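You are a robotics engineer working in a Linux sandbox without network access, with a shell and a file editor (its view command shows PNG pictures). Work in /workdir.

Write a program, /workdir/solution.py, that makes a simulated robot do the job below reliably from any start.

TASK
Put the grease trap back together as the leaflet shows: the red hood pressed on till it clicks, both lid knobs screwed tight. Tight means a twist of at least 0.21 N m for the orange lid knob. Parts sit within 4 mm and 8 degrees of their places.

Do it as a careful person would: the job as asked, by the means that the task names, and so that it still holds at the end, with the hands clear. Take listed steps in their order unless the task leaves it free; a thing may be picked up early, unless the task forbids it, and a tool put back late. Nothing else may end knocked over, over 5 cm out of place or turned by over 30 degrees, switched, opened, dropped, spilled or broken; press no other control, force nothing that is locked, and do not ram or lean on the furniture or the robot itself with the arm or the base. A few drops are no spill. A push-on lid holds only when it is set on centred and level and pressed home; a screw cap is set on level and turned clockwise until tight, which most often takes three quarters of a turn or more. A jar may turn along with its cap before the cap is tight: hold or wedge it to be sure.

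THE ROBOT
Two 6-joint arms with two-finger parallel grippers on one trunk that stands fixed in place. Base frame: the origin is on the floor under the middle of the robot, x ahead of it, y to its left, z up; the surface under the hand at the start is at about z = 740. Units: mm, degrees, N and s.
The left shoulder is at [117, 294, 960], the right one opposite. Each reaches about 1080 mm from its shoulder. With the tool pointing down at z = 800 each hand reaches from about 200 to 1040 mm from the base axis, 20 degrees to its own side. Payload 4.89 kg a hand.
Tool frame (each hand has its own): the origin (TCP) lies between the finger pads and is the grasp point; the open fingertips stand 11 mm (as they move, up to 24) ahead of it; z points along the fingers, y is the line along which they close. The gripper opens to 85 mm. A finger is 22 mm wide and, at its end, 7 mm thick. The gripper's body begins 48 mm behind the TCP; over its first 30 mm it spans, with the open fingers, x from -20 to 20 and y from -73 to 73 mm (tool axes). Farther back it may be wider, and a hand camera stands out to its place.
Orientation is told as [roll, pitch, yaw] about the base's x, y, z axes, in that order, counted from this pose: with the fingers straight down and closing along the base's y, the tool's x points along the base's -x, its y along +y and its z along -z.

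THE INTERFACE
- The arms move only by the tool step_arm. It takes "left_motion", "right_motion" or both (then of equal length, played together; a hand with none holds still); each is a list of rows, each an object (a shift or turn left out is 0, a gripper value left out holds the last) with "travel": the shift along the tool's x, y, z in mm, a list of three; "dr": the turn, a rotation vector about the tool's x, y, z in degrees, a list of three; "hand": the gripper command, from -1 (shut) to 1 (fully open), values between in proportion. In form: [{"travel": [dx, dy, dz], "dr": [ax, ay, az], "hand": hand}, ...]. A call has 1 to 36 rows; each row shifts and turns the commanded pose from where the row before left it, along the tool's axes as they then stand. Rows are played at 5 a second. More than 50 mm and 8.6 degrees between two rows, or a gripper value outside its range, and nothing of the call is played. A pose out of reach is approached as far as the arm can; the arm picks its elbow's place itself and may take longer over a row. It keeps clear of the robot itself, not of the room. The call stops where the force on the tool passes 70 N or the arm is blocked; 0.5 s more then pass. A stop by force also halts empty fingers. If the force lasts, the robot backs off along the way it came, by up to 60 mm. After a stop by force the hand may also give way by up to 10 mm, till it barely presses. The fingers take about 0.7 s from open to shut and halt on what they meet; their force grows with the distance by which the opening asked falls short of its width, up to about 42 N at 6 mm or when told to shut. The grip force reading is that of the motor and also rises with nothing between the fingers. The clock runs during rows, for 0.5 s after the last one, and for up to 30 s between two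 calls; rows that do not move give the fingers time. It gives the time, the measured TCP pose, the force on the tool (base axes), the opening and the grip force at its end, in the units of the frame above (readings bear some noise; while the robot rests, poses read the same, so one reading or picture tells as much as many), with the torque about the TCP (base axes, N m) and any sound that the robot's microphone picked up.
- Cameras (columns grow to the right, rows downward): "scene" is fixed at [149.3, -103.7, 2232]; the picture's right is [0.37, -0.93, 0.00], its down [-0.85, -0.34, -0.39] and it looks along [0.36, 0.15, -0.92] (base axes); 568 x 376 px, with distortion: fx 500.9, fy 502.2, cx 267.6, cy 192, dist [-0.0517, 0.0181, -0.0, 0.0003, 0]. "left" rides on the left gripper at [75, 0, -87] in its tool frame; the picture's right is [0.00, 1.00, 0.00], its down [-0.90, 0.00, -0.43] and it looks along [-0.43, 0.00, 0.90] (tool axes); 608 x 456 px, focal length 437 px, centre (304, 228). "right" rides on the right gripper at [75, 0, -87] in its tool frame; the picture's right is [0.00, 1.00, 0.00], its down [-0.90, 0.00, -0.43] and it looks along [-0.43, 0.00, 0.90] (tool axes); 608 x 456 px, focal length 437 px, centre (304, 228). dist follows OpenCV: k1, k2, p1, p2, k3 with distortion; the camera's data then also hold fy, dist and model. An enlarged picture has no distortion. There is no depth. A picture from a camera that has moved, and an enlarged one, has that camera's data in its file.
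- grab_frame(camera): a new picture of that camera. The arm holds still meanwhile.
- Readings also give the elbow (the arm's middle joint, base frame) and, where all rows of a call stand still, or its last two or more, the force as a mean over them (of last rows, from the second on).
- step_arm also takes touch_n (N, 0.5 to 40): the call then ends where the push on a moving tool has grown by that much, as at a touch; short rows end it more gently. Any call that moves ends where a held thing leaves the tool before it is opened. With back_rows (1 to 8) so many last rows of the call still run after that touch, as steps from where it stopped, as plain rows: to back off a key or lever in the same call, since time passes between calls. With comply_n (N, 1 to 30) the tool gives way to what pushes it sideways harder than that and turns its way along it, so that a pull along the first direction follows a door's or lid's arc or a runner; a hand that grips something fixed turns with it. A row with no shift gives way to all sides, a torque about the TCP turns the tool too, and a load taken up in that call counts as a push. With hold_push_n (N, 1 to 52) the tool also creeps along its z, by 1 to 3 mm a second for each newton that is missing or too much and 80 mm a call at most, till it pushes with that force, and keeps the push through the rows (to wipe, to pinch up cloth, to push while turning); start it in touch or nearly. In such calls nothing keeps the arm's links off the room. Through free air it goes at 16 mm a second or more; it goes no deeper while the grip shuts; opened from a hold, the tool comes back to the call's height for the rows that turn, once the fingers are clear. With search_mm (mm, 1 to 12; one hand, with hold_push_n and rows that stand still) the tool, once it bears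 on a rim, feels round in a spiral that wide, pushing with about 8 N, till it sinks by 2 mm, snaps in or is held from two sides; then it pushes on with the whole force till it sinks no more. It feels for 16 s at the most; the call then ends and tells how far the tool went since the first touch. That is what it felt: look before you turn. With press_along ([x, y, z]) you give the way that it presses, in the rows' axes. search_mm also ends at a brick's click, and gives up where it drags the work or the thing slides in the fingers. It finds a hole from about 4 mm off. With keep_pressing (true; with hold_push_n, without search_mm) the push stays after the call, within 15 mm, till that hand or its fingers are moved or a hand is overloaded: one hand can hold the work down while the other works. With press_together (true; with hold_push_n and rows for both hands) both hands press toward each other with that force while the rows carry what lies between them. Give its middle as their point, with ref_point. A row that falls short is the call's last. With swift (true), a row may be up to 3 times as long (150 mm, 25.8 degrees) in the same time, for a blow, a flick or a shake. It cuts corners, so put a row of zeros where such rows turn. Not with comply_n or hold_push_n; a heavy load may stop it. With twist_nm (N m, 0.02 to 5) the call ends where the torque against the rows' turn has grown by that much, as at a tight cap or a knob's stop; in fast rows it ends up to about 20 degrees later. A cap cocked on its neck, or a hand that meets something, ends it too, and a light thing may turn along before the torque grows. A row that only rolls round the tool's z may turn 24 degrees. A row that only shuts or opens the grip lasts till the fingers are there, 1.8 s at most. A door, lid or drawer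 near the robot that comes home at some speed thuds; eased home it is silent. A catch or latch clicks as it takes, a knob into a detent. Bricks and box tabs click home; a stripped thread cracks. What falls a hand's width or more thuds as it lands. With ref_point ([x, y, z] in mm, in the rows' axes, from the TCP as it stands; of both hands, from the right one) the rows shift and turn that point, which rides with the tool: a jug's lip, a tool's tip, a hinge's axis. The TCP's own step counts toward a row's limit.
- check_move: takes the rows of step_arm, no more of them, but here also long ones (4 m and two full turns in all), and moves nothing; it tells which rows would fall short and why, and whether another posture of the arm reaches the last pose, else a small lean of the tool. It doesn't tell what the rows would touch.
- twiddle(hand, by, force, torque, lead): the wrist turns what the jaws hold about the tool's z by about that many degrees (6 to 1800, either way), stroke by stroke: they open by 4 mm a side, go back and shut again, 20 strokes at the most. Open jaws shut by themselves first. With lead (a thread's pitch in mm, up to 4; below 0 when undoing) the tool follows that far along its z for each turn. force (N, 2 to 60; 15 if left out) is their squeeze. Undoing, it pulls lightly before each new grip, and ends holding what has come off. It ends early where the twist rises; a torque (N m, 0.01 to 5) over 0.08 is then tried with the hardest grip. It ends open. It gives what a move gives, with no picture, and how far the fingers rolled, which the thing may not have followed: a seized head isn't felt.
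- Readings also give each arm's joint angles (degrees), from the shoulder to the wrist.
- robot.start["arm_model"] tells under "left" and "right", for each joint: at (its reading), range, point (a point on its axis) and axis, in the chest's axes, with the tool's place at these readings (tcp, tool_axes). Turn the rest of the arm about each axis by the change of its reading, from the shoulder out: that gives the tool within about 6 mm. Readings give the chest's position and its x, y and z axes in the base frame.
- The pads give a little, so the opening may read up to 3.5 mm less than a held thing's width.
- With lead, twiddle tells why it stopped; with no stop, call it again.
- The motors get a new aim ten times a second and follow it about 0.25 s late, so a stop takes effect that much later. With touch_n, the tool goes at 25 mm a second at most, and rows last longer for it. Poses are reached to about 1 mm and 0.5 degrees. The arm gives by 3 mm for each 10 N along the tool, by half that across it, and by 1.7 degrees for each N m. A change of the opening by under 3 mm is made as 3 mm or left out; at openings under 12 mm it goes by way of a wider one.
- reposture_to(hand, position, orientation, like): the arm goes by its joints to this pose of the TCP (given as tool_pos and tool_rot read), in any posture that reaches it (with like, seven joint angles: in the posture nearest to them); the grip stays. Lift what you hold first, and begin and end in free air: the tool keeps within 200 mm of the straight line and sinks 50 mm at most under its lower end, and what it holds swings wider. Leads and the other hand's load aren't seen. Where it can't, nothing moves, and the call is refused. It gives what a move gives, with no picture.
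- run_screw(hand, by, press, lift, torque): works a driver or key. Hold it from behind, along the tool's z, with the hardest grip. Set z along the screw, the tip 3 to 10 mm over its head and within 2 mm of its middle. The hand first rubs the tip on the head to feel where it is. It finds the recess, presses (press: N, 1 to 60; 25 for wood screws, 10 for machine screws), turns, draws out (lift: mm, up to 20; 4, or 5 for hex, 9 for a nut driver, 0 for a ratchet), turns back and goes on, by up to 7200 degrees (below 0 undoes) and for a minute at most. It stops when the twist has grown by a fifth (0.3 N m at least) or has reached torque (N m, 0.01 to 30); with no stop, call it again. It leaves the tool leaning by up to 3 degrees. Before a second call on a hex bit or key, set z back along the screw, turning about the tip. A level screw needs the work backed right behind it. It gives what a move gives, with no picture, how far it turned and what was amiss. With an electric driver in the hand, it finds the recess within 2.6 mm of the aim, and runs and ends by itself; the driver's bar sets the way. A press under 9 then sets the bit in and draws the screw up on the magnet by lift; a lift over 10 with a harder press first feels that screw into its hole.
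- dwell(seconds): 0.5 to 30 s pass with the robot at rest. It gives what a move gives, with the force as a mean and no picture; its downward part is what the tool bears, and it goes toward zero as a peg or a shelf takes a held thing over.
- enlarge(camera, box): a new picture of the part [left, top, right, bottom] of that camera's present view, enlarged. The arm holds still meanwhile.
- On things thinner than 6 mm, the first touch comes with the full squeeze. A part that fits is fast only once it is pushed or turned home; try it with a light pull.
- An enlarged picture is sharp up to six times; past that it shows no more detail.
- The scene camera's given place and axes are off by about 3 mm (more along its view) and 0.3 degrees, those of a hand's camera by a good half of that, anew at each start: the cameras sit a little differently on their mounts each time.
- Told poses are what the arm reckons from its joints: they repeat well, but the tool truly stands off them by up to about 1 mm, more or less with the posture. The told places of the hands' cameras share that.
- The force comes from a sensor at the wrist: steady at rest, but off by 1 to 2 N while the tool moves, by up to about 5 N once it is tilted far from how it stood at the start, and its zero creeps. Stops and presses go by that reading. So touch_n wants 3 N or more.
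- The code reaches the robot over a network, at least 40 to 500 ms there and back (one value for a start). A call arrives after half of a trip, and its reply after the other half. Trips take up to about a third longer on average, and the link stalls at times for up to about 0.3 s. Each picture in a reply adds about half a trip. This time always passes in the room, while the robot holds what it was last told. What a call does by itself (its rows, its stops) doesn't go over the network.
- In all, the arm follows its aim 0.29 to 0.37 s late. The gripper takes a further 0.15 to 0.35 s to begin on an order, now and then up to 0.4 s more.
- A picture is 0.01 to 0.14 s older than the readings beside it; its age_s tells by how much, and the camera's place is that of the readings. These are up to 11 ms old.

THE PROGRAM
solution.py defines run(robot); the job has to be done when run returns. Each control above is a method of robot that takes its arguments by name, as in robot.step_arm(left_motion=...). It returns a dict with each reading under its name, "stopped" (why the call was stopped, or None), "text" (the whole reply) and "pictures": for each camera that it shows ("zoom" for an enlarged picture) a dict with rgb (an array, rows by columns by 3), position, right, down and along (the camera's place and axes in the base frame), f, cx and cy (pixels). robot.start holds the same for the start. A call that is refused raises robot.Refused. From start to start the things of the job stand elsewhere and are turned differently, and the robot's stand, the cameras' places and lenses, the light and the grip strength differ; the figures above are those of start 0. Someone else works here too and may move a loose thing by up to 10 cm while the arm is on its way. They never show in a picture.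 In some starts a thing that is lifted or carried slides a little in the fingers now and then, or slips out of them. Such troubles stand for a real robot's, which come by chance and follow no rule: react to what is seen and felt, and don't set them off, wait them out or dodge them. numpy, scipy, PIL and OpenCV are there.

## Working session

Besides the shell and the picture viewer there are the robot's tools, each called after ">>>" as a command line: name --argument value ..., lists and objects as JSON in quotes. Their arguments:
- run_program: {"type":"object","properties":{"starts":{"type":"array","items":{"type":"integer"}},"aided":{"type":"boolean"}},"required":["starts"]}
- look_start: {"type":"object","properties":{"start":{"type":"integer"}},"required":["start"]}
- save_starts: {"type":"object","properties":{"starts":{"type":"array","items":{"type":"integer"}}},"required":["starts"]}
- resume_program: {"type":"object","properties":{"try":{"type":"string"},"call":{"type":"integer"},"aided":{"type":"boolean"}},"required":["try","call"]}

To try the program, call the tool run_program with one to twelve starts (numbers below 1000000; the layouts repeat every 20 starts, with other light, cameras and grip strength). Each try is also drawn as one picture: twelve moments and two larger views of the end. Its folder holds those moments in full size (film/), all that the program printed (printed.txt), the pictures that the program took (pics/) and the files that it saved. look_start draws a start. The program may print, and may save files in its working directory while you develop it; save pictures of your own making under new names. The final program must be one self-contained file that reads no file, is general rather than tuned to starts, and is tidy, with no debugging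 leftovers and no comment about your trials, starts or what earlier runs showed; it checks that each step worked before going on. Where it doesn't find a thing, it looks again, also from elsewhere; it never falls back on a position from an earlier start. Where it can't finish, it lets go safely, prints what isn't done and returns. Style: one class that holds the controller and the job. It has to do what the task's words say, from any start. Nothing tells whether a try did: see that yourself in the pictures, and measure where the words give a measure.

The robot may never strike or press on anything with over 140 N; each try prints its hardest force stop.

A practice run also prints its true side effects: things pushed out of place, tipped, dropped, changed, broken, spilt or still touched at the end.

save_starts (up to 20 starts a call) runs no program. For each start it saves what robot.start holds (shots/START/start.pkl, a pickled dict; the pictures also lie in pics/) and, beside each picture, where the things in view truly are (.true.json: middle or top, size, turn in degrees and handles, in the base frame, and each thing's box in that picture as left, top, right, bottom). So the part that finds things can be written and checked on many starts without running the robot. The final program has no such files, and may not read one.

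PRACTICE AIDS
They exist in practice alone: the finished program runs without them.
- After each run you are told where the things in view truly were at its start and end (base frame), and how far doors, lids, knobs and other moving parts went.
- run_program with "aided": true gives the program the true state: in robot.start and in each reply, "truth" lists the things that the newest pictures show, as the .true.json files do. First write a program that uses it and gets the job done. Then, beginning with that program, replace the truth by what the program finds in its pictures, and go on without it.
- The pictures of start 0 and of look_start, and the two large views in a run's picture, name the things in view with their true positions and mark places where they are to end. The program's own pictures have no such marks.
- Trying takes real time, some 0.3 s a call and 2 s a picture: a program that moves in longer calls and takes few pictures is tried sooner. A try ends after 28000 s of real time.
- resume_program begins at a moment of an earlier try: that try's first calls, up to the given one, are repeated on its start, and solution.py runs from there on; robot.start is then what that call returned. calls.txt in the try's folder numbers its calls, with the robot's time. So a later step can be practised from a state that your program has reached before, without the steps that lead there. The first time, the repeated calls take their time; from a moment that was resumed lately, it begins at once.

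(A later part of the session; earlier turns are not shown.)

View /workdir/tmp/m.png

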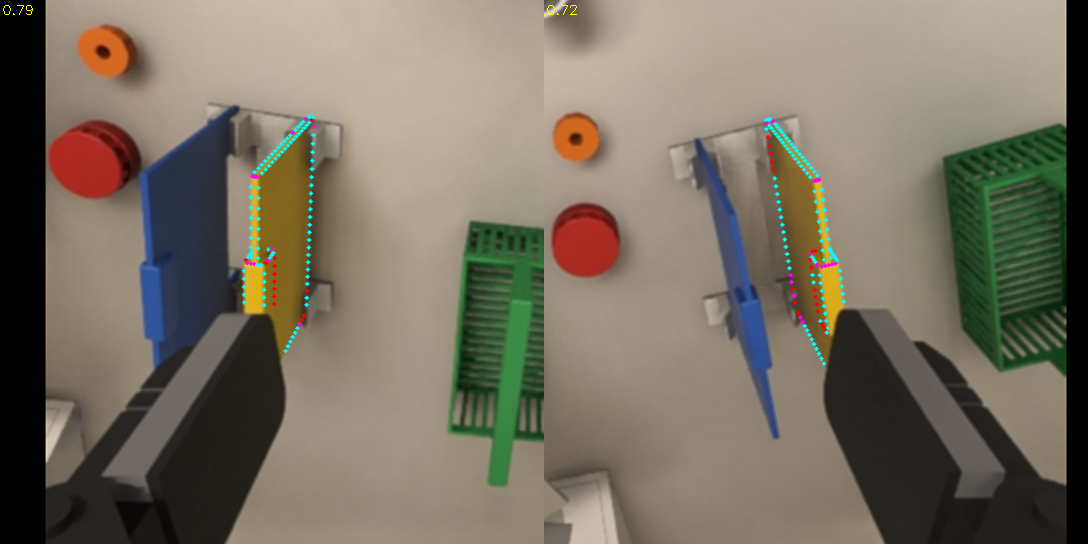

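```bash
cd /workdir; wc -l src/*.py; cat build.sh; cat src/a_shapes.py
```

```text
  311 src/a_shapes.py
  236 src/b_vision.py
   78 src/c_arm.py
  623 src/d_job.py
   85 src/z_dev.py
 1333 total
#!/bin/bash
cd /workdir
cat src/a_shapes.py src/b_vision.py src/c_arm.py src/d_job.py > solution.py
[ "$1" = dev ] && cat src/z_dev.py >> solution.py
[ -n "$2" ] && cat "$2" >> solution.py
python3 -c "import ast;ast.parse(open('solution.py').read())" && wc -l solution.py
"""Puts the grease trap back together in the leaflet's order: standpipe, hood,
the two plates, basket, lid and the two lid knobs.

Things are found by fitting their known edges to the pictures of the hand cameras.
Units are mm, degrees, N and N m; a pose is a 4x4 matrix. A thing's own frame lies
in the middle of its underside, with x along its length (the trap's x points to its
outlet) and y along the line on which the fingers close.
"""
import itertools
from contextlib import suppress
from functools import cache
from types import SimpleNamespace

import cv2
import numpy as np
from numpy.linalg import inv, norm
from scipy.spatial.transform import Rotation

TABLE = 740.0
HANDS = ("left", "right")
UP = np.array([0.0, 0.0, 1.0])


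# ---------------------------------------------------------------- poses

def rigid(position=(0, 0, 0), turn=(0, 0, 0)):
    """A pose from a position and a rotation vector."""
    pose = np.eye(4)
    pose[:3, :3] = Rotation.from_rotvec(turn, degrees=True).as_matrix()
    pose[:3, 3] = position
    return pose


def upright(position=(0, 0, 0), yaw=0.0):
    return rigid(position, (0, 0, yaw))


def pointing_down(position=(0, 0, 0), yaw=0.0, lean=0.0):
    """A tool pose; the camera faces along yaw, and lean swings the fingertips that way."""
    return upright(position, yaw) @ rigid(turn=(0, 180 - lean, 0))


def raised(pose, height):
    return rigid(height * UP) @ pose


def apply(pose, points):
    return np.asarray(points) @ pose[:3, :3].T + pose[:3, 3]


def turn_of(pose):
    return Rotation.from_matrix(pose[:3, :3]).as_rotvec(degrees=True)


def yaw_of(pose):
    return np.degrees(np.arctan2(-pose[0, 1], pose[1, 1]))


def lean_of(pose):
    return -np.degrees(np.arcsin(pose[2, 0]))


def wrap(angle, period=360.0):
    return (angle + period / 2) % period - period / 2


def apart(a, b):
    """The level distance between two poses."""
    return norm(a[:2, 3] - b[:2, 3])


def nearest_way(pose, like, is_round=False):
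    """The pose of a thing that is alike both ways round, or all round, turned to be nearest to like."""
    turn = yaw_of(like) - yaw_of(pose)
    return pose @ upright(yaw=turn if is_round else turn - wrap(turn, 180))


def centred(held):
    """A part's pose in the tool frame once the pads have closed on it."""
    pitch = np.degrees(np.arctan2(held[0, 2], held[2, 2]))
    return rigid(held[:3, 3] * (1, 0, 1), (0, pitch, 0))


# ---------------------------------------------------------------- shapes
# An edge sample is a row: point, tangent, the normals of its two faces, and whether
# it also shows where both faces are in view.

def box(half_x, half_y, low, high, x=0.0, y=0.0):
    return np.array([[x - half_x, y - half_y, low], [x + half_x, y + half_y, high]], float)


def corners(solid):
    return np.array(list(itertools.product(*solid.T)))


def line(a, b, normal_1=UP, normal_2=UP, crease=True):
    a, b = np.array(a, float), np.array(b, float)
    length = norm(b - a)
    count = int(np.clip(length / 6, 5, 24))
    along = (np.arange(count)[:, None] + 1) / (count + 1)
    rest = np.r_[(b - a) / length, normal_1, normal_2, crease]
    return np.c_[a + along * (b - a), np.tile(rest, (count, 1))]


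def loop(half_x, half_y, z):
    """A rectangle on a top face."""
    ends = [(-half_x, -half_y, z), (half_x, -half_y, z), (half_x, half_y, z), (-half_x, half_y, z)]
    return np.vstack([line(ends[i - 1], ends[i]) for i in range(4)])


def block(solid, crease=True):
    """The edges of a box, save the very short ones."""
    edges, unit = [], np.eye(3)
    for axis, side_1, side_2 in itertools.product(range(3), (0, 1), (0, 1)):
        i, j = (axis + 1) % 3, (axis + 2) % 3
        ends = solid.copy()
        ends[:, i], ends[:, j] = solid[side_1, i], solid[side_2, j]
        if norm(ends[1] - ends[0]) >= 4 and (crease or axis < 2):
            edges.append(line(*ends, unit[i] * (2 * side_1 - 1), unit[j] * (2 * side_2 - 1), crease))
    return np.vstack(edges)


def ring(radius, z, x=0.0, half=0):
    """A circle on a top face; or, with half 1 or -1, the near or far half of one, wherever it is seen from."""
    angle = np.linspace(0, 2 * np.pi, int(np.clip(3 * radius, 16, 60)), endpoint=False)
    out = np.c_[np.cos(angle), np.sin(angle), 0 * angle]
    normal = half * out if half else np.tile(UP, (len(angle), 1))
    return np.c_[radius * out + (x, 0, z), np.cross(UP, out), normal, normal, np.ones(len(angle))]


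def lathed(rims):
    """The edges of a round body from its rims (radius and height); of its many side lines, two show in any view."""
    rings = [ring(radius, z, half=1) for radius, z in rims]
    rings[0][:, 9:12], rings[-1][:, 9:12] = -UP, UP
    sides = np.vstack([line((min(r, s), 0, low), (min(r, s), 0, high), (1, -0.133, 0), (1, 0.133, 0), crease=False)
                       for (r, low), (s, high) in zip(rims, rims[1:])])
    return np.vstack(rings + [moved(upright(yaw=yaw), sides) for yaw in range(0, 360, 15)])


def moved(pose, edges):
    directions = edges[:, 3:12].reshape(-1, 3) @ pose[:3, :3].T
    return np.c_[apply(pose, edges[:, :3]), directions.reshape(-1, 9), edges[:, 12]]


def shape(name, solids, edges, level, marks, colour, is_round=False, outline=None, variants=(), foot=0.0, **more):
    """level: the height of the outline that is searched for; marks: points of the thing's colour;
    variants: other poses to try round a poor match; foot: the height at which it is stored."""
    solids, edges = np.array(solids), np.vstack(edges)
    if outline is None:
        outline = edges[(abs(edges[:, 2] - level) < 1.5) & (edges[:, 5] == 0)]
    return SimpleNamespace(name=name, solids=solids, edges=edges, level=level, outline=outline, colour=colour,
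                           marks={colour: marks} if colour else marks, is_round=is_round, variants=variants, foot=foot,
                           top=solids[:, 1, 2].max(), screens=solids[:0] if is_round else solids, **more)


def screened(thing, pose, others):
    """The thing at a pose, partly hidden by others: pairs of thing and pose, all square to it."""
    boxes = [np.sort(apply(inv(pose) @ at, solid), axis=0) for other, at in others for solid in other.solids]
    return SimpleNamespace(**{**vars(thing), "screens": np.array([*thing.screens, *boxes])})


def part(name, colour, solids, edges, level, marks, width, tips, seat, entry, margin=24.0, **more):
    """width: between the fingers; tips: height of the fingertips on the part; margin: extra opening
    to take it; seat: its pose in the trap; entry: height in the trap at which it starts to go in."""
    return shape(name, solids, edges, level, marks, colour, width=width, tips=tips, seat=seat, entry=entry,
                 margin=margin, **more)


def fallen(then, colour, solids, edges, level, marks, holds, leans=(-33,), width=None, **more):
    """A way in which a fallen part may rest. then: the way it rests after a quarter turn that
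    brings its x up; holds and leans: where the fingertips take it, and how the hand may lean."""
    return shape(then.name, solids, edges, level, marks, colour, then=then, holds=holds, leans=leans,
                 width=width or then.width, tips=0, **more)


def on_its_side(thing, colour, rims, droop, holds):
    radius, half = max(rims)[0], thing.top / 2
    pose = rigid((0, 0, radius - droop / 4), (0, 90 + droop, 0)) @ rigid(-half * UP)
    outline = [line((low - half, side * min(r, s), 0), (high - half, side * min(r, s), 0))
               for (r, low), (s, high) in zip(rims, rims[1:]) for side in (-1, 1)]
    outline += [line((z - half, -r, 0), (z - half, r, 0)) for r, z in (rims[0], rims[-1])]
    way = fallen(thing, colour, [box(half, radius, 0, 2 * radius)], [moved(pose, lathed(rims))], radius,
                 ring(half / 2, 1.7 * radius), holds, (-33, 10), outline=np.vstack(outline),
                 variants=[rigid((x * half, 0, 0)) for x in (-0.4, -0.2, 0.2, 0.4)])
    way.screens = way.screens[:0]
    return way


def plate(name, colour, height, slot):
    sheet, tab = box(79.6, 2, 0, height - 1), box(24.7, 5.8, height - 19, height - 0.5)
    rim = [edge for edge in block(sheet) if abs(edge[0]) > tab[1, 0] or edge[2] < tab[0, 2]]
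    return part(name, colour, [sheet, tab], [rim, block(tab)], height - 1,
                line((-70, 0, height - 1), (70, 0, height - 1)), width=12, tips=height - 18,
                seat=upright((slot, 0, 4), 90), entry=RIM, foot=6,
                variants=[rigid(height * UP, (tilt, 0, 0)) @ rigid(-height * UP) for tilt in (-5, -2.5, 2.5, 5)])


SHEET, RIM, LID_TOP, STUD_TOP = 4.0, 135.0, 139.0, 155.0
STUD_X, SPIGOT_X = 147.0, 90.0
SLOTS = {"yellow": -34.0, "blue": 46.0}
THREAD_PITCH = 1.25

WALLS = [box(129, 1.5, 0, RIM, y=s * 82.5) for s in (-1, 1)] + [box(1.5, 84, 0, RIM, x=s * 127.5) for s in (-1, 1)]
FLANGE = [box(162, 7, RIM - 2, RIM, y=s * 88) for s in (-1, 1)] + [box(18, 95, RIM - 2, RIM, x=s * 144) for s in (-1, 1)]
STUDS = [box(4, 4, RIM, STUD_TOP, x=s * STUD_X) for s in (-1, 1)]
GUIDES = [box(6.9, 4.5, 60, 129, x=x, y=s * 76.5) for x in SLOTS.values() for s in (-1, 1)]
TRAP = shape("trap", [box(129, 84, 0, SHEET)] + WALLS + FLANGE + STUDS,
             [loop(126, 81, RIM - 0.3), loop(162, 94.8, RIM - 0.3), ring(12.3, 62.3, SPIGOT_X)]
             + [line((x, y, 125), (x, y, 75)) for guide in GUIDES for x in guide[:, 0]
                for y in guide[:, 1] if abs(y) < 75],
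             RIM, {colour: np.array([(x + side, y, z) for side in (-5, 5) for y in (-74, 74) for z in (110, 120)])
                   for colour, x in SLOTS.items()}, None)
STUD = shape("stud", [box(4, 4, 0, 16)], [ring(3.3, 16, half=-1)], 16, ring(1.5, 16), "bright", is_round=True)

PIPE = part("standpipe", "bright", [box(20, 20, 0, 58)],
            [ring(20, 57.8), ring(17, 57.8), ring(23.3, 0, half=1), ring(23.3, 15.3, half=1)],
            58, ring(18.5, 58), width=40, tips=32, seat=upright((SPIGOT_X, 0, 44)), entry=62,
            is_round=True)
HOOD = part("hood", "red", [box(24, 24, 0, 26)],
            [ring(23.9, 25.2), ring(24.9, 0.3, half=1), ring(24.9, 13.6, half=1)],
            25, ring(16, 26), width=50, tips=3, seat=upright((SPIGOT_X, 0, 92)), entry=102,
            is_round=True, margin=20)
BAFFLE = plate("blue baffle", "blue", 127, SLOTS["blue"])
WEIR = plate("yellow weir plate", "yellow", 109, SLOTS["yellow"])
BASKET = part("basket", "green", [box(77, 40, 0, 56), box(76.6, 6.9, 90, 103.3)],
              [block(box(77, 40, 0, 56)), block(box(76.6, 6.9, 90, 103.3))], 56,
              line((-70, 0, 104), (70, 0, 104)), width=14, tips=85, seat=upright((-83.7, 0, 22), 90), entry=RIM)
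LID = part("lid", "dark", [box(162, 95, 0, 4), box(49, 9, 24, 37)],
           [block(box(162, 95, 0, 4), crease=False), loop(48.9, 8.5, 37.5)]
           + [ring(4.7, 4, s * STUD_X) for s in (-1, 1)],
           4, loop(110, 65, 4), width=18, tips=19, seat=upright((0, 0, RIM)), entry=STUD_TOP)
KNOB = part("lid knob", "orange", [box(15, 15, 0, 17)],
            [ring(15.6, 17), ring(4.4, 16.3), ring(15.7, 5.5, half=1)], 17, ring(10, 17),
            width=32, tips=4, seat=upright((0, 0, LID_TOP + 4.5)), entry=STUD_TOP, is_round=True)
KNOB_SEATS = [rigid((s * STUD_X, 0, 0)) @ KNOB.seat for s in (-1, 1)]
SEATED_LID = screened(LID, LID.seat, [(KNOB, seat) for seat in KNOB_SEATS])

LYING_PIPE = on_its_side(PIPE, "pale", [(23.3, 0), (23.3, 15.3), (20, 58)], 5, [(5, 0, 15)])
LYING_HOOD = on_its_side(HOOD, "red", [(24.9, 0), (24.9, 13.6), (23.9, 25.5)], 4, [(-1, 0, 20)])
LYING_KNOB = on_its_side(KNOB, "orange", [(9.3, 0), (15.6, 5.5), (15.6, 17)], 0, [(1, 0, 11.5)])
BASKET_SIDE = [box(28, 77, 0, 80), box(6.7, 76.6, 33, 47, x=68.6)]
FALLEN = [
    LYING_PIPE, LYING_HOOD, LYING_KNOB,
    fallen(LYING_HOOD, "red", HOOD.solids, [ring(24.9, 26), ring(20.5, 26)], 26, ring(22.5, 26),
           [(-3, 0, 13)], is_round=True),
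    fallen(LYING_KNOB, "orange", KNOB.solids, [ring(15.6, 11.5), ring(9.3, 17), ring(4.4, 17)], 11.5, ring(7, 17),
           [(-1, 0, 7.5)], is_round=True),
    fallen(BASKET, "green", BASKET_SIDE, [block(solid) for solid in BASKET_SIDE], 80,
           line((68.6, -70, 47), (68.6, 70, 47)), [(29.5, -74, 33), (29.5, 74, 33)], width=6),
]
PARTS = (PIPE, HOOD, BAFFLE, WEIR, BASKET, LID, KNOB)
STAND = np.array([box(76, 45, 0, 32)])
FINGER_HALF_WIDTH = 11.0


def fingertip(width):
    """How far the fingertips stand ahead of the TCP at an opening."""
    return 24.7 - 57.2 * (1 - np.sqrt(1 - (width / 114.3 - 0.094) ** 2))


def finger_boxes(width):
    """The fingers and their links, in the tool frame."""
    tip, gap = fingertip(width), width / 2
    sizes = [(11.5, 0, 8, tip - 40, tip + 0.5), (13, 4, 17, tip - 50, tip - 8),
             (16, 0, 28, tip - 60, tip - 32), (20, 10, 40, -60, tip - 44)]
    return [box(x, (far - near) / 2, low, high, y=s * (gap + (near + far) / 2))
            for x, near, far, low, high in sizes for s in (-1, 1)]


@cache
def hand_points(width):
    """Points over the outside of the fingers, the gripper's body, the wrist and the camera."""
    body = [box(20, 70, -78, -48), box(42, 60, -150, -78), box(40, 40, -280, -150), box(25, 25, -115, -66, x=75)]
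    grids = [np.meshgrid(*[np.linspace(a, b, 2 + int((b - a) / 25)) for a, b in solid.T])
             for solid in finger_boxes(width) + body]
    return np.vstack([np.reshape(grid, (3, -1)).T for grid in grids])


def grasp_of(thing, lean):
    """The tool's pose in a part's frame as it holds that part."""
    middle = thing.tips + min(8.0, 0.4 * (thing.top - thing.tips)) + 5 * np.sin(np.radians(abs(lean)))
    beyond = (middle - thing.tips - FINGER_HALF_WIDTH * np.sin(np.radians(abs(lean)))) / np.cos(np.radians(lean))
    return pointing_down((0, 0, middle), 0, lean) @ rigid((0, 0, beyond - fingertip(thing.width)))


def rescue_moves(way):
    """The moves that help a fallen part up: a quarter turn, from the hand leaning one way to the hand
    leaning the other way, or a plain shift to where there is room for that. Each is told by the tool's
    pose on the part, the way the part rests afterwards and the tool's pose on it then."""
    moves = []
    for hold, lean in itertools.product(way.holds, way.leans):
        then, tip = (way.then, 80) if lean < 0 else (way, 0)
        grasp = pointing_down(hold, 0, lean) @ rigid(-fingertip(way.width) * UP)
        tipped = rigid(then.solids[0].mean(axis=0), (0, -tip, 0)) @ rigid(-way.solids[0].mean(axis=0))
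        moves.append((grasp, then, tipped @ grasp))
    return moves


def hover_height(thing):
    """How far over its seat a part hangs clear of the trap."""
    return max(thing.entry, RIM) + 10 - thing.seat[2, 3]


def clearance(points, obstacles):
    """The least distance from the points to the obstacles, which are pairs of pose and boxes."""
    least = np.inf
    for pose, solids in obstacles:
        local = apply(inv(pose), points)[:, None]
        outside = np.maximum(np.maximum(solids[:, 0] - local, local - solids[:, 1]), 0)
        least = min(least, norm(outside, axis=2).min())
    return least
```

```bash
cd /workdir; cat src/b_vision.py
```

```text
# ---------------------------------------------------------------- seeing

HUES = {"red": (-20, 12), "orange": (13, 33), "yellow": (36, 64), "green": (85, 170), "blue": (195, 245)}

# How far a fit may stray from its first guess: x, y, z and the turns about them, in the thing's frame.
STANDING = (30, 30, 0.4, 0.03, 0.03, 20)
TILTED = (30, 30, 0.4, 1, 0.03, 20)
NEARLY_KNOWN = (3, 3, 0.4, 0.03, 0.03, 1.5)
ANY_HEIGHT = (30, 30, 5, 0.03, 0.03, 20)
IN_HAND = (1.0, 0.5, 1.5, 0.1, 0.1, 0.2)
SLIDING = (0.05, 0.2, 1.5, 0.05, 0.05, 0.1)
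CAMERA_PLAY = (2, 2, 2, 0.25, 0.25, 0.25)


def edge_directions(image, blur, faint):
    """The doubled direction of a picture's edges: of length 1 where they run clear and straight."""
    dx, dy = (cv2.Sobel(image, -1, *order, scale=1 / 8) for order in ((1, 0), (0, 1)))
    xx, yy, xy = (cv2.GaussianBlur((a * b).sum(axis=2), (0, 0), blur) for a, b in ((dx, dx), (dy, dy), (dx, dy)))
    return np.dstack([yy - xx, -2 * xy]) / (xx + yy + faint)[..., None]


def doubled(directions):
    angle = 2 * np.arctan2(directions[:, 1], directions[:, 0])
    return np.c_[np.cos(angle), np.sin(angle)]


def make_view(picture, camera, covers):
    """A picture made ready for measuring; covers are the point sets of things that block the view."""
    rgb = picture["rgb"].astype(np.float32)
    view = SimpleNamespace(image=cv2.GaussianBlur(rgb, (0, 0), 0.8), pose=camera, f=picture["f"],
                           centre=np.array([picture["cx"], picture["cy"]]) - 0.5)
    view.directions = edge_directions(view.image, 1.5, 0.01)
    view.usable = np.zeros(rgb.shape[:2], np.uint8)
    view.usable[3:-3, 3:-3] = 1
    hide(view, covers)
    hue, saturation, value = cv2.split(cv2.cvtColor(view.image / 255, cv2.COLOR_RGB2HSV))
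    hue = (hue + 60) % 360 - 60
    view.colours = {name: (hue > low) & (hue < high) & (value > 0.08)
                    & (saturation > (0.35 if name in ("green", "blue") else 0.5))
                    for name, (low, high) in HUES.items()}
    span = np.ones((int(view.f / 40) | 1,) * 2, np.uint8)
    view.colours["bright"] = (saturation < 0.4) & (value > 1.06 * cv2.morphologyEx(value, cv2.MORPH_OPEN, span))
    view.colours["dark"] = (saturation < 0.4) & (value < 0.65 * np.percentile(value[view.usable > 0], 90))
    view.colours["pale"] = (saturation < 0.4) & ~view.colours["dark"]
    return view


def hide(view, covers):
    for points in covers:
        hull = cv2.convexHull(np.clip(project(view, points), -9999, 9999).round().astype(np.int32))
        cv2.fillConvexPoly(view.usable, hull, 0)


def project(view, points):
    local = apply(inv(view.pose), points)
    return view.f * local[:, :2] / np.maximum(local[:, 2:], 1) + view.centre


def lookup(mask, pixels):
    """The mask's values at these pixels; False outside the picture."""
    column, row = pixels.round().astype(int).T
    inside = (column >= 0) & (column < mask.shape[1]) & (row >= 0) & (row < mask.shape[0])
    return inside & (mask[row * inside, column * inside] > 0)


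def in_sight(view, thing, pose, points):
    """Which of the thing's points neither its own boxes nor the hand hide."""
    ray = (apply(inv(pose), view.pose[:3, 3]) - points)[:, None] + 1e-9
    low = (thing.screens[:, 0] + 0.6 - points[:, None]) / ray
    high = (thing.screens[:, 1] - 0.6 - points[:, None]) / ray
    enters, leaves = np.minimum(low, high).max(axis=2), np.maximum(low, high).min(axis=2)
    hidden = ((enters < leaves) & (leaves > 0)).any(axis=1)
    return ~hidden & lookup(view.usable, project(view, apply(pose, points)))


def visible_edges(view, thing, pose):
    edges = thing.edges
    to_eye = apply(inv(pose), view.pose[:3, 3]) - edges[:, :3]
    first, second = ((edges[:, k:k + 3] * to_eye).sum(axis=1) > 0 for k in (6, 9))
    edges = edges[(first ^ second) | (first & (edges[:, 12] > 0))]
    return edges[in_sight(view, thing, pose, edges[:, :3])]


def match_edges(view, pose, edges, span):
    """For each edge sample: its normal in the picture, how far along it the picture's edge
    lies, whether there is one within the span (pixels), and whether the two truly agree."""
    pixels = project(view, apply(pose, edges[:, :3]))
    tangent = project(view, apply(pose, edges[:, :3] + 0.1 * edges[:, 3:6])) - pixels
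    tangent /= norm(tangent, axis=1, keepdims=True) + 1e-9
    normal = tangent[:, ::-1] * (-1, 1)
    steps = np.arange(-span - 1, span + 1.1, 0.5)
    grid = pixels[:, None] + steps[:, None] * normal[:, None]
    profile = sum(cv2.remap(view.image, (grid + side * tangent[:, None]).astype(np.float32), None,
                            cv2.INTER_LINEAR, borderMode=cv2.BORDER_REPLICATE) for side in (-2, 0, 2)) / 3
    slope = norm(profile[:, 2:] - profile[:, :-2], axis=2)
    before, here, after, steps = slope[:, :-2], slope[:, 1:-1], slope[:, 2:], steps[2:-2]
    peaks = ((here > before) & (here >= after) & (here > 3)) * np.sqrt(here) * np.exp(-(steps / span) ** 2)
    best = np.arange(len(edges)), peaks.argmax(axis=1)
    bend = np.minimum(before[best] - 2 * here[best] + after[best], -1e-6)
    miss, found = steps[best[1]] + np.clip(0.25 * (before[best] - after[best]) / bend, -0.3, 0.3), peaks[best] > 0
    column, row = pixels.round().astype(int).T
    is_parallel = (view.directions[row, column] * doubled(tangent)).sum(axis=1) > 0.35
    return normal, miss, found, found & (abs(miss) < 1.2) & is_parallel


def fit(thing, guess, views, play, spans=(8, 5, 3, 2, 1.5), camera_play=None):
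    """Moves a thing from its guessed pose till its edges lie on those of the views. With
    camera_play the camera's seat on the hand is fitted too, and the views are put right.
    Gives the pose, the share of the edges that were found, and the camera's shift."""
    play = np.r_[play, camera_play or np.full(6, 1e-4)]
    if thing.is_round:
        play[5] = 1e-4
    state, cameras, support = np.zeros(12), [view.pose for view in views], 0.0
    pose, shift = guess, np.eye(4)
    for span in np.repeat(spans, 2):
        matrix, vector, hits = np.diag(play ** -2.0), -state * play ** -2.0, []
        for view in views:
            edges = visible_edges(view, thing, pose)
            if len(edges) < 8:
                continue
            normal, miss, found, agrees = match_edges(view, pose, edges, span)
            to_camera = inv(view.pose) @ pose
            seen = apply(to_camera, edges[:, :3])
            pull = np.c_[normal, -(normal * seen[:, :2]).sum(axis=1) / seen[:, 2]] * view.f / seen[:, 2:]
            local = pull @ to_camera[:3, :3]
            rows = np.c_[local, np.radians(np.cross(edges[:, :3], local)), -pull, -np.radians(np.cross(seen, pull))]
            weight = found / (1 + (3 * miss / span) ** 2) * min(1.0, 120 / len(edges)) * 4 / span ** 2
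            matrix += rows.T @ (rows * weight[:, None])
            vector += rows.T @ (miss * weight)
            hits.extend(agrees)
        if not hits:
            break
        state += np.linalg.solve(matrix, vector)
        pose, support = guess @ rigid(state[:3], state[3:6]), np.mean(hits)
        if camera_play:
            shift = rigid(state[6:9], state[9:])
            for view, camera in zip(views, cameras):
                view.pose = camera @ shift
    return SimpleNamespace(pose=pose, support=support, shift=shift)


def paint_share(view, thing, pose):
    """The share of a thing's marks in view that have their colour."""
    hits = []
    for colour, points in thing.marks.items():
        points = points[in_sight(view, thing, pose, points[:, :3]), :3]
        near = cv2.dilate(view.colours[colour].astype(np.uint8), np.ones((3, 3), np.uint8))
        hits.extend(lookup(near, project(view, apply(pose, points))))
    return np.mean(hits) if len(hits) > 3 else 0.0


def rate(view, thing, result):
    """A sighting: the thing, its fitted pose and a score by its edges and its colours."""
    score = result.support * paint_share(view, thing, result.pose)
    return SimpleNamespace(thing=thing, pose=result.pose, score=score)


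def best_first(sightings):
    """The best sighting at each place, in the order of their scores."""
    kept = []
    for sighting in sorted(sightings, key=lambda sighting: -sighting.score):
        if all(apart(sighting.pose, better.pose) > 15 for better in kept):
            kept.append(sighting)
    return kept


def edge_field(view, thing, origin, size, cell):
    """The picture laid flat on the level of origin, as the doubled direction of its edges."""
    to_camera = inv(view.pose)
    lens = np.array([[view.f, 0, view.centre[0]], [0, view.f, view.centre[1]], [0, 0, 1]])
    warp = lens @ np.c_[to_camera[:3, :2] * cell, apply(to_camera, origin)]

    def flat(image):
        return cv2.warpPerspective(image, warp, (size, size), flags=cv2.INTER_LINEAR | cv2.WARP_INVERSE_MAP)

    gate = cv2.erode(flat(view.usable), np.ones((5, 5), np.uint8))
    if thing.colour:
        gate &= flat(cv2.dilate(view.colours[thing.colour].astype(np.uint8), np.ones((9, 9), np.uint8)))
    return edge_directions(flat(cv2.GaussianBlur(view.image, (0, 0), cell / 3)), 1.0, 20) * gate[..., None]


def outline_places(view, thing, floor, middle, radius, count):
    """The poses within a square round middle at which the thing's outline best matches the picture."""
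    outline = thing.outline
    extent = norm(outline[:, :2], axis=1).max()
    cell = float(np.clip(extent / 40, min(1.5, extent / 8), 3.0))
    half, reach = int(extent / cell) + 2, int(radius / cell)
    origin = np.r_[middle[:2] - (half + reach) * cell, floor + thing.level]
    field = edge_field(view, thing, origin, 2 * (half + reach) + 1, cell)
    if not field.any():
        return []
    left, top, width, height = cv2.boundingRect(field.any(axis=2).astype(np.uint8))
    left, top = max(0, left - half), max(0, top - half)
    field = field[top:top + height + 2 * half + 1, left:left + width + 2 * half + 1]
    if min(field.shape[:2]) <= 2 * half:
        return []
    best, best_yaw = -1.0, 0.0
    for yaw in [0] if thing.is_round else range(0, 180, 3):
        spin = upright(yaw=yaw)
        column, row = (apply(spin, outline[:, :3])[:, :2] / cell + half).round().astype(int).T
        template = np.zeros((2 * half + 1, 2 * half + 1, 2), np.float32)
        np.add.at(template, (row, column), doubled(apply(spin, outline[:, 3:6])) / len(outline))
        score = cv2.matchTemplate(field, template, cv2.TM_CCORR)
        best_yaw, best = np.where(score > best, yaw, best_yaw), np.maximum(score, best)
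    places = []
    for _ in range(count):
        _, score, _, (column, row) = cv2.minMaxLoc(best)
        if score < 0.25:
            break
        position = origin[:2] + (np.array([column + left, row + top]) + half) * cell
        places.append(upright((*position, floor), best_yaw[row, column]))
        cv2.circle(best, (column, row), int(min(20, extent) / cell), -1.0, -1)
    return places


def find(view, thing, floor, near=None):
    """Sightings of a thing that stands at the height floor, best first."""
    if near is None:
        axis, eye = view.pose[:3, 2], view.pose[:3, 3]
        middle, radius = eye + axis * (floor - eye[2]) / axis[2], eye[2] - floor
    else:
        middle, radius = near[:3, 3], 160
    found = []
    if near is not None:
        found.append(rate(view, thing, fit(thing, raised(near, floor - near[2, 3]), [view], STANDING)))
    for place in outline_places(view, thing, floor, middle, radius, 8):
        for guess in [place] if thing.is_round else [place, place @ upright(yaw=180)]:
            if paint_share(view, thing, guess) > 0.2:
                rated = [rate(view, thing, fit(thing, guess, [view], STANDING, (5, 3, 2)))]
                if 0.15 < rated[0].score < 0.7:
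                    rated += [rate(view, thing, fit(thing, guess @ variant, [view], TILTED, (5, 3, 2)))
                              for variant in thing.variants]
                found += rated
    return best_first(found)
```

```bash
cd /workdir; cat src/c_arm.py
```

```text
# ---------------------------------------------------------------- the arms

SIDE = {"left": 1, "right": -1}
CAMERA = rigid((75, 0, -87), (0, -25.5, 0)) @ upright(yaw=90)
MIN_STRETCH, MAX_STRETCH, MAX_ROLL = 178.0, 808.0, 160.0
CLEAR_HEIGHT = TABLE + 190
OPEN, SHUT, LET_GO = 85.0, 0.0, 8.0
LOOKOUTS = ((-45, 360, -10), (0, 360, -10), (45, 360, -10), (30, 560, 0), (5, 560, 0), (-20, 560, 0), (-45, 560, 0))


def shoulder(hand):
    return np.array([60.0, 420.0 * SIDE[hand], 960.0])


def posture(hand, pose):
    """How far the arm is stretched at a tool pose, and how far its last joint is rolled."""
    wrist = pose[:3, 3] - 242 * pose[:3, 2] - shoulder(hand)
    heading = np.arctan2(wrist[1], wrist[0]) + SIDE[hand] * np.arcsin(134 / max(134, norm(wrist[:2])))
    ahead = np.array([np.cos(heading), np.sin(heading), 0])
    link = np.cross(pose[:3, 2], np.cross(UP, ahead))
    end = wrist - 100 * link / norm(link)
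    return np.hypot(end @ ahead, end[2]), wrap(yaw_of(pose) - np.degrees(heading))


def within_reach(hand, pose):
    """The pose, drawn toward the shoulder as far as need be."""
    inward = (shoulder(hand) - pose[:3, 3]) * (1, 1, 0)
    while (excess := posture(hand, pose)[0] - MAX_STRETCH) > 0:
        pose = rigid(inward / norm(inward) * (excess + 0.1)) @ pose
    return pose


def lookout(hand, bearing, distance, lean=0.0, height=380.0):
    """A pose high over the table; the bearing counts toward the hand's own side."""
    yaw = bearing * SIDE[hand]
    position = apply(upright(shoulder(hand), yaw), (distance, 0, 0))
    return pointing_down((*position[:2], TABLE + height), yaw, lean)


def viewpoint(hand, pose, height, back=0.0, roll=0.0):
    """A tool pose over a place on the table, drawn back toward the shoulder."""
    way = pose[:3, 3] - shoulder(hand)
    yaw = np.degrees(np.arctan2(way[1], way[0]))
    position = apply(upright((*pose[:2, 3], TABLE), yaw), (-back, 0, height))
    return pointing_down(position, yaw + roll)


def between(start, goal, step, degrees=8.0):
    """Evenly spaced poses after start, up to goal."""
    shift, turn = goal[:3, 3] - start[:3, 3], turn_of(inv(start) @ goal)
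    count = int(np.ceil(max(norm(shift) / step, norm(turn) / degrees) - 1e-6))
    return [rigid(shift * k / count) @ start @ rigid(turn=turn * k / count) for k in range(1, count + 1)]


def sweep(hand, start, goal, step):
    """Like between, but turning the way round that the last joint allows."""
    rolled = posture(hand, goal)[1] - posture(hand, start)[1]
    turn = rolled + wrap(yaw_of(goal) - yaw_of(start) - rolled)
    middle = pointing_down((start[:3, 3] + goal[:3, 3]) / 2, yaw_of(start) + turn / 2,
                           (lean_of(start) + lean_of(goal)) / 2)
    return between(start, middle, step) + between(middle, goal, step)


def arrival(start, goal):
    """A path that ends with a turn of the wrist, whose last joint ignores very small orders."""
    aside = upright(goal[:3, 3], 3) @ rigid(-goal[:3, 3]) @ goal
    return between(start, aside, 20) + between(aside, goal, 20, 1.5)


def effort(hand, pose, needed_rise, wanted_rise):
    """How awkward a pose is for an arm that has to rise from it; infinite if it can't."""
    stretch, roll = posture(hand, pose)
    needed, wanted = (posture(hand, raised(pose, rise))[0] for rise in (needed_rise, wanted_rise))
    if abs(roll) > MAX_ROLL or stretch < MIN_STRETCH or max(stretch, needed) > MAX_STRETCH:
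        return np.inf
    return (roll / 90) ** 2 + max(0, 250 - stretch, wanted - 740) / 40 + max(0, wanted - MAX_STRETCH) / 4
```

```bash
cd /workdir; sed -n 1,330p src/d_job.py
```

```text
# ---------------------------------------------------------------- the job

ATTEMPTS = 7
FOUND, LIKELY, SURE = 0.45, 0.58, 0.68
NUDGES = ((0, 0), (1.3, 0), (-1.3, 0))
BACK_OFF = rigid((0, 0, -70))
TWIST_AIMED, TWIST_NEEDED = 0.38, 0.29


class Trouble(Exception):
    """A step didn't work out."""


class Slip(Trouble):
    """The held part has left the fingers."""


def new_item(thing):
    """A thing on the table: the way it rests and its pose there, its seat in the trap
    once it is put in, and the places where the fingers found nothing."""
    return SimpleNamespace(thing=thing, way=thing, pose=None, seat=None, empty=[], is_lost=False, has_fallen=False)


def cheapest(plans):
    best = min(plans, key=lambda plan: plan.cost)
    if best.cost == np.inf:
        raise Trouble(f"no hand can bring the {best.thing.name} to its place")
    return best


class GreaseTrapJob:
    """The controller and the job. A plan tells how one hand takes an item and sets it on its seat."""

    def __init__(self, robot):
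        self.robot = robot
        self.readings = robot.start
        self.aim = {hand: self.tool(hand) for hand in HANDS}
        self.camera_shift = {}
        self.parked = set()
        self.blocked = []
        self.carrying = None
        self.clicked = False
        self.stand = None
        self.trap, *self.items = [new_item(thing) for thing in (TRAP, *PARTS, KNOB)]

    def run(self):
        to_do = list(self.items)
        try:
            self.persist(self.survey)
            for item in self.items:
                plan = self.persist(self.place, item)
                if item.thing is HOOD:
                    self.persist(self.press_hood, plan)
                if item.thing is KNOB:
                    self.persist(self.screw_knob, plan)
                to_do.pop(0)
            print("The grease trap is back together.")
        except Trouble:
            print("Not done:", ", ".join(item.thing.name for item in to_do))
        for hand in HANDS:
            with suppress(Trouble):
                self.persist(self.park, hand)

    def persist(self, step, *arguments):
        """Does a step; after trouble, lets go safely and tries again."""
        for _ in range(ATTEMPTS):
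            try:
                return step(*arguments)
            except Trouble as trouble:
                print(f"Trouble: {trouble}.")
                self.put_back()
        raise Trouble("out of attempts")

    # ------------------------------------------------------------ moving

    def tool(self, hand):
        pose = rigid(self.readings[f"{hand}_tool_pos"])
        pose[:3, :3] = Rotation.from_euler("xyz", self.readings[f"{hand}_tool_rot"], degrees=True).as_matrix()
        return pose @ pointing_down()

    def width(self, hand):
        return self.readings[f"{hand}_grip_width"]

    def is_gripping(self, plan):
        return abs(self.width(plan.hand) - plan.thing.width) < 3.5

    def step(self, hand, rows, **options):
        self.parked.discard(hand)
        try:
            self.readings = self.robot.step_arm(**{f"{hand}_motion": rows}, **options)
        except self.robot.Refused as refusal:
            raise Trouble(refusal) from refusal
        self.clicked |= any(sound in str(self.readings.get("heard")) for sound in ("snap", "click"))
        return self.readings["stopped"]

    def track(self, hand, expected=None):
        """Keeps account of the commanded pose, round which the measured one scatters."""
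        pose = self.tool(hand)
        if expected is not None:
            miss = inv(expected) @ pose
            if norm(miss[:3, 3]) < 1.8 and norm(turn_of(miss)) < 0.9:
                pose = expected @ rigid(0.3 * miss[:3, 3], 0.3 * turn_of(miss))
        self.aim[hand] = pose

    def follow(self, hand, path, opening=None, opening_row=0, **guard):
        """Plays a path of poses, one a row. Tells whether a guard ended it early."""
        path = (path or [self.aim[hand]])
        path = path + path[-1:] * 2
        for first in range(0, len(path), 36):
            poses = path[first:first + 36]
            moves = [inv(a) @ b for a, b in zip([self.aim[hand]] + poses, poses)]
            rows = [{"travel": move[:3, 3].round(3).tolist(), "dr": turn_of(move).round(3).tolist()} for move in moves]
            if opening is not None and 0 <= opening_row - first < 36:
                rows[opening_row - first]["hand"] = 2 * opening / OPEN - 1
            stopped = self.step(hand, rows, **guard)
            self.track(hand, None if stopped else poses[-1])
            if self.carrying and not self.is_gripping(self.carrying):
                raise Slip(f"the {self.carrying.thing.name} left the fingers")
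            if stopped and not guard:
                raise Trouble(stopped)
            if stopped:
                return True
        return False

    def move(self, hand, goal, step=25.0, **options):
        return self.follow(hand, between(self.aim[hand], goal, step), **options)

    def travel(self, hand, goal, opening=None):
        """Goes to the goal with the other hand out of the way."""
        self.park(HANDS[hand == "left"])
        self.fly(hand, goal, opening)

    def fly(self, hand, goal, opening=None):
        """Goes to the goal, or as near as the arm reaches, over the top of everything."""
        low = CLEAR_HEIGHT + (self.carrying.grasp[2, 3] if self.carrying else 25)
        up, over = (raised(pose, max(0.0, low - pose[2, 3])) for pose in (self.aim[hand], goal))
        rise, path = between(self.aim[hand], up, 30), [self.aim[hand]]
        for pose in rise + sweep(hand, up, over, 42) + between(over, goal, 30):
            path += between(path[-1], within_reach(hand, pose), 49, 8.5)
        self.follow(hand, path[1:], opening, len(rise))

    def park(self, hand):
        if hand not in self.parked:
            self.fly(hand, lookout(hand, 40, 460), OPEN)
            self.parked.add(hand)

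    def set_opening(self, hand, opening):
        self.step(hand, [{"hand": 2 * opening / OPEN - 1}])

    def push_down(self, hand, force, **options):
        down = self.tool(hand)[:3, :3].T @ -UP
        self.step(hand, [{}] * 8, hold_push_n=force, press_along=down.tolist(), **options)
        self.track(hand)

    # ------------------------------------------------------------ looking

    def look(self, hand):
        picture = self.robot.grab_frame(camera=hand)["pictures"][hand]
        tool = rigid(self.readings[f"{hand}_tool_pos"])
        tool[:3, :3] = np.array([picture["right"], picture["down"], picture["along"]]).T @ CAMERA[:3, :3].T
        covers = [apply(tool, corners(solid)) for solid in finger_boxes(self.width(hand))]
        view = make_view(picture, tool @ CAMERA @ self.camera_shift.get(hand, np.eye(4)), covers)
        view.tool = tool
        return view

    def put_in(self):
        return [(item.thing, item.seat) for item in self.items if item.seat is not None]

    def landmark(self):
        """What now shows of the trap, and the pose of that in the trap."""
        if any(thing is LID for thing, _ in self.put_in()):
            return SEATED_LID, LID.seat
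        return screened(TRAP, np.eye(4), self.put_in()), np.eye(4)

    def pose_of(self, item):
        return item.pose if item.seat is None else self.trap.pose @ item.seat

    def sightings(self, view, item, near=None):
        """Where the item may be in a view, best first."""
        found = self.trap_sightings(view, near) if item is self.trap else self.part_sightings(view, item, near)
        return best_first(sighting for sighting in found if sighting.score >= FOUND)

    def trap_sightings(self, view, near):
        thing, offset = self.landmark()
        for sighting in find(view, thing, TABLE + offset[2, 3], near):
            pose = sighting.pose @ inv(offset)
            sighting.thing, sighting.pose = TRAP, nearest_way(pose, self.trap.pose) if thing is SEATED_LID else pose
            yield sighting

    def part_sightings(self, view, item, near):
        thing, ways, floors = item.thing, [item.thing], [item.thing.foot]
        elsewhere = [(pose, np.array([box(8, 8, -10, 20)])) for pose in item.empty]
        elsewhere += [(self.pose_of(twin), thing.solids) for twin in self.items
                      if twin is not item and twin.thing is thing and twin.pose is not None]
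        if item.has_fallen:
            ways += [way for way in FALLEN if way.name == thing.name]
            if near is not None and clearance([(*near[:2, 3], TABLE + 1)], self.obstacles(item)) == 0:
                floors = [max(thing.foot, SHEET)]
            floors += [thing.entry, RIM if thing is not KNOB else LID_TOP]
        else:
            elsewhere.append((self.trap.pose, np.array([box(150, 85, 0, RIM)])))
        for way, floor in itertools.product(ways, floors):
            for sighting in find(view, way, TABLE + floor, near):
                distance = apart(sighting.pose, self.trap.pose)
                if way is not thing and way.is_round:  # Upside down, a knob also shows the edges of an upright one.
                    sighting.score += 0.1
                if distance < (750 if floor == floors[0] else 200) \
                        and clearance([raised(sighting.pose, 5)[:3, 3]], elsewhere) > 0:
                    yield sighting

    def survey(self):
        """Looks over the table with both hands and finds the trap and every part."""
        views = []
        for hand, place in itertools.product(HANDS, LOOKOUTS):
            self.travel(hand, lookout(hand, *place), OPEN)
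            views.append(self.look(hand))
        for item in [self.trap] + self.items:
            found = best_first(sighting for view in views for sighting in self.sightings(view, item))
            item.pose = found[0].pose if found else None
            if not found or found[0].score < SURE:
                self.search(item)
        one, other = (item.pose for item in self.items if item.thing.foot)
        self.stand = upright((*(one + other)[:2, 3] / 2, TABLE), yaw_of(one))

    def search(self, item):
        """Finds an item: first round the place where it was last seen, then all over the table."""
        if item.pose is not None and self.inspect(item, item.pose):
            return
        for aside, hand, (bearing, distance, lean) in itertools.product((-1, 1), HANDS, LOOKOUTS):
            self.travel(hand, lookout(hand, bearing + 10 * aside, distance, lean + 8 * aside), OPEN)
            if any(self.inspect(item, sighting.pose) for sighting in self.sightings(self.look(hand), item)[:2]):
                return
        raise Trouble(f"the {item.thing.name} is nowhere to be seen")

    def inspect(self, item, near):
        """Looks for the item round a pose, from up to three sides; tells whether it is there."""
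        hand = min(HANDS, key=lambda hand: apart(near, rigid(shoulder(hand))) + 100 * (hand in self.parked))
        height = 240 + 0.5 * (item.thing.top + item.thing.solids[..., 0].max())
        for roll in (0, 70, -70):
            self.travel(hand, viewpoint(hand, near, height, 30, roll), OPEN)
            for best in self.sightings(self.look(hand), item, near)[:1]:
                if best.score >= (LIKELY if roll else SURE):
                    item.way, item.pose, item.is_lost = best.thing, best.pose, False
                    return True
                near = best.pose if best.score >= LIKELY else near
        return False

    def lose(self, item):
        item.is_lost = True
        raise Trouble(f"the {item.thing.name} is not where it was")

    def calibrate(self, hand):
        """Finds how the camera truly sits on the hand, from views of the trap with the wrist turned."""
        views = []
        for back, height, roll in ((170, 350, 0), (0, 390, -115), (0, 390, 0), (0, 390, 115)):
            self.travel(hand, viewpoint(hand, self.trap.pose, height, back, roll), OPEN)
            views.append(self.look(hand))
        thing, offset = self.landmark()
        found = best_first(sighting for view in views for sighting in self.sightings(view, self.trap, self.trap.pose))
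        pose = found[0].pose if found else self.trap.pose
        pose = upright((*pose[:2, 3], TABLE), yaw_of(pose))
        result = fit(thing, pose @ offset, views, STANDING, (12, 8, 5, 3, 2, 1.5), CAMERA_PLAY)
        if result.support < LIKELY:
            self.lose(self.trap)
        self.camera_shift[hand], self.trap.pose = result.shift, result.pose @ inv(offset)

    def sight_trap(self, view):
        """Brings the pose of the trap, which stands loose, up to date; tells whether it is still about there."""
        thing, offset = self.landmark()
        result = fit(thing, self.trap.pose @ offset, [view], NEARLY_KNOWN)
        if result.support > LIKELY:
            self.trap.pose = result.pose @ inv(offset)
        return result.support > LIKELY

    def sight_stud(self, view, seat):
        """Corrects the trap's pose by the stud under a knob's seat, round which the lid has some play."""
        expected = self.trap.pose @ rigid((*seat[:2, 3], LID_TOP))
        result = fit(STUD, expected, [view], NEARLY_KNOWN, (4, 3, 2, 1.5))
        if result.support > SURE and apart(result.pose, expected) < 2.5:
            self.trap.pose = rigid((result.pose - expected)[:3, 3]) @ self.trap.pose

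    def sight_held(self, view, plan):
        """Takes account of how far the held part has slid up or down in the fingers."""
        seen = view.tool @ plan.seen
        unmoved, *moved = [fit(plan.thing, raised(seen, height), [view], SLIDING, (4, 2))
                           for height in sorted(range(-20, 15, 2), key=abs)]
        best = max(moved, key=lambda result: result.support)
        if best.support < unmoved.support + 0.12:
            best = unmoved
        slide = rigid((inv(seen) @ best.pose)[2, 3] * UP)
        if abs(slide[2, 3]) > 1.2:
            plan.held, plan.seen = plan.held @ slide, plan.seen @ slide

    def sits(self, hand, item, seat):
        """Looks, from several sides if need be, whether a part sits on that seat."""
        around = [(thing, at) for thing, at in [(TRAP, np.eye(4))] + self.put_in() if not thing.is_round]
        thing = screened(item.thing, seat, [pair for pair in around if pair[0] is not item.thing])
        for roll in (0, -50, 50, 0):
            expected = self.trap.pose @ seat
            overhead = pointing_down((*expected[:2, 3], TABLE + 280), yaw_of(self.aim[hand]), lean_of(self.aim[hand]))
            self.travel(hand, viewpoint(hand, expected, 330, 0, roll) if roll else overhead, OPEN)
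            view = self.look(hand)
            if item.thing is not LID and not self.sight_trap(view):
                self.search(self.trap)
                continue
            seen = rate(view, thing, fit(thing, self.trap.pose @ seat, [view], ANY_HEIGHT, (4, 3, 2, 1.5)))
            error = inv(self.trap.pose @ seat) @ seen.pose
            if seen.score > FOUND and norm(error[:2, 3]) < 4 and -8 < error[2, 3] < 4 and abs(yaw_of(error)) < 4:
                return True
        return False

    # ------------------------------------------------------------ planning

    def obstacles(self, item):
        return [(self.trap.pose, TRAP.solids), (self.stand, STAND)] + [
            (self.pose_of(other), other.thing.solids) for other in self.items if other is not item]

    def free_seats(self, thing):
        if thing is not KNOB:
            return [thing.seat]
        return [seat for seat in KNOB_SEATS if all(apart(seat, taken) > 1 for _, taken in self.put_in())]

    def cost_of(self, hand, item, pose, grasp, opening, needed_rise):
        """How awkward it is to have the hand on a part at that pose."""
        tool = pose @ grasp
        cost = effort(hand, tool, needed_rise, CLEAR_HEIGHT - pose[2, 3])
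        if cost == np.inf:
            return cost
```

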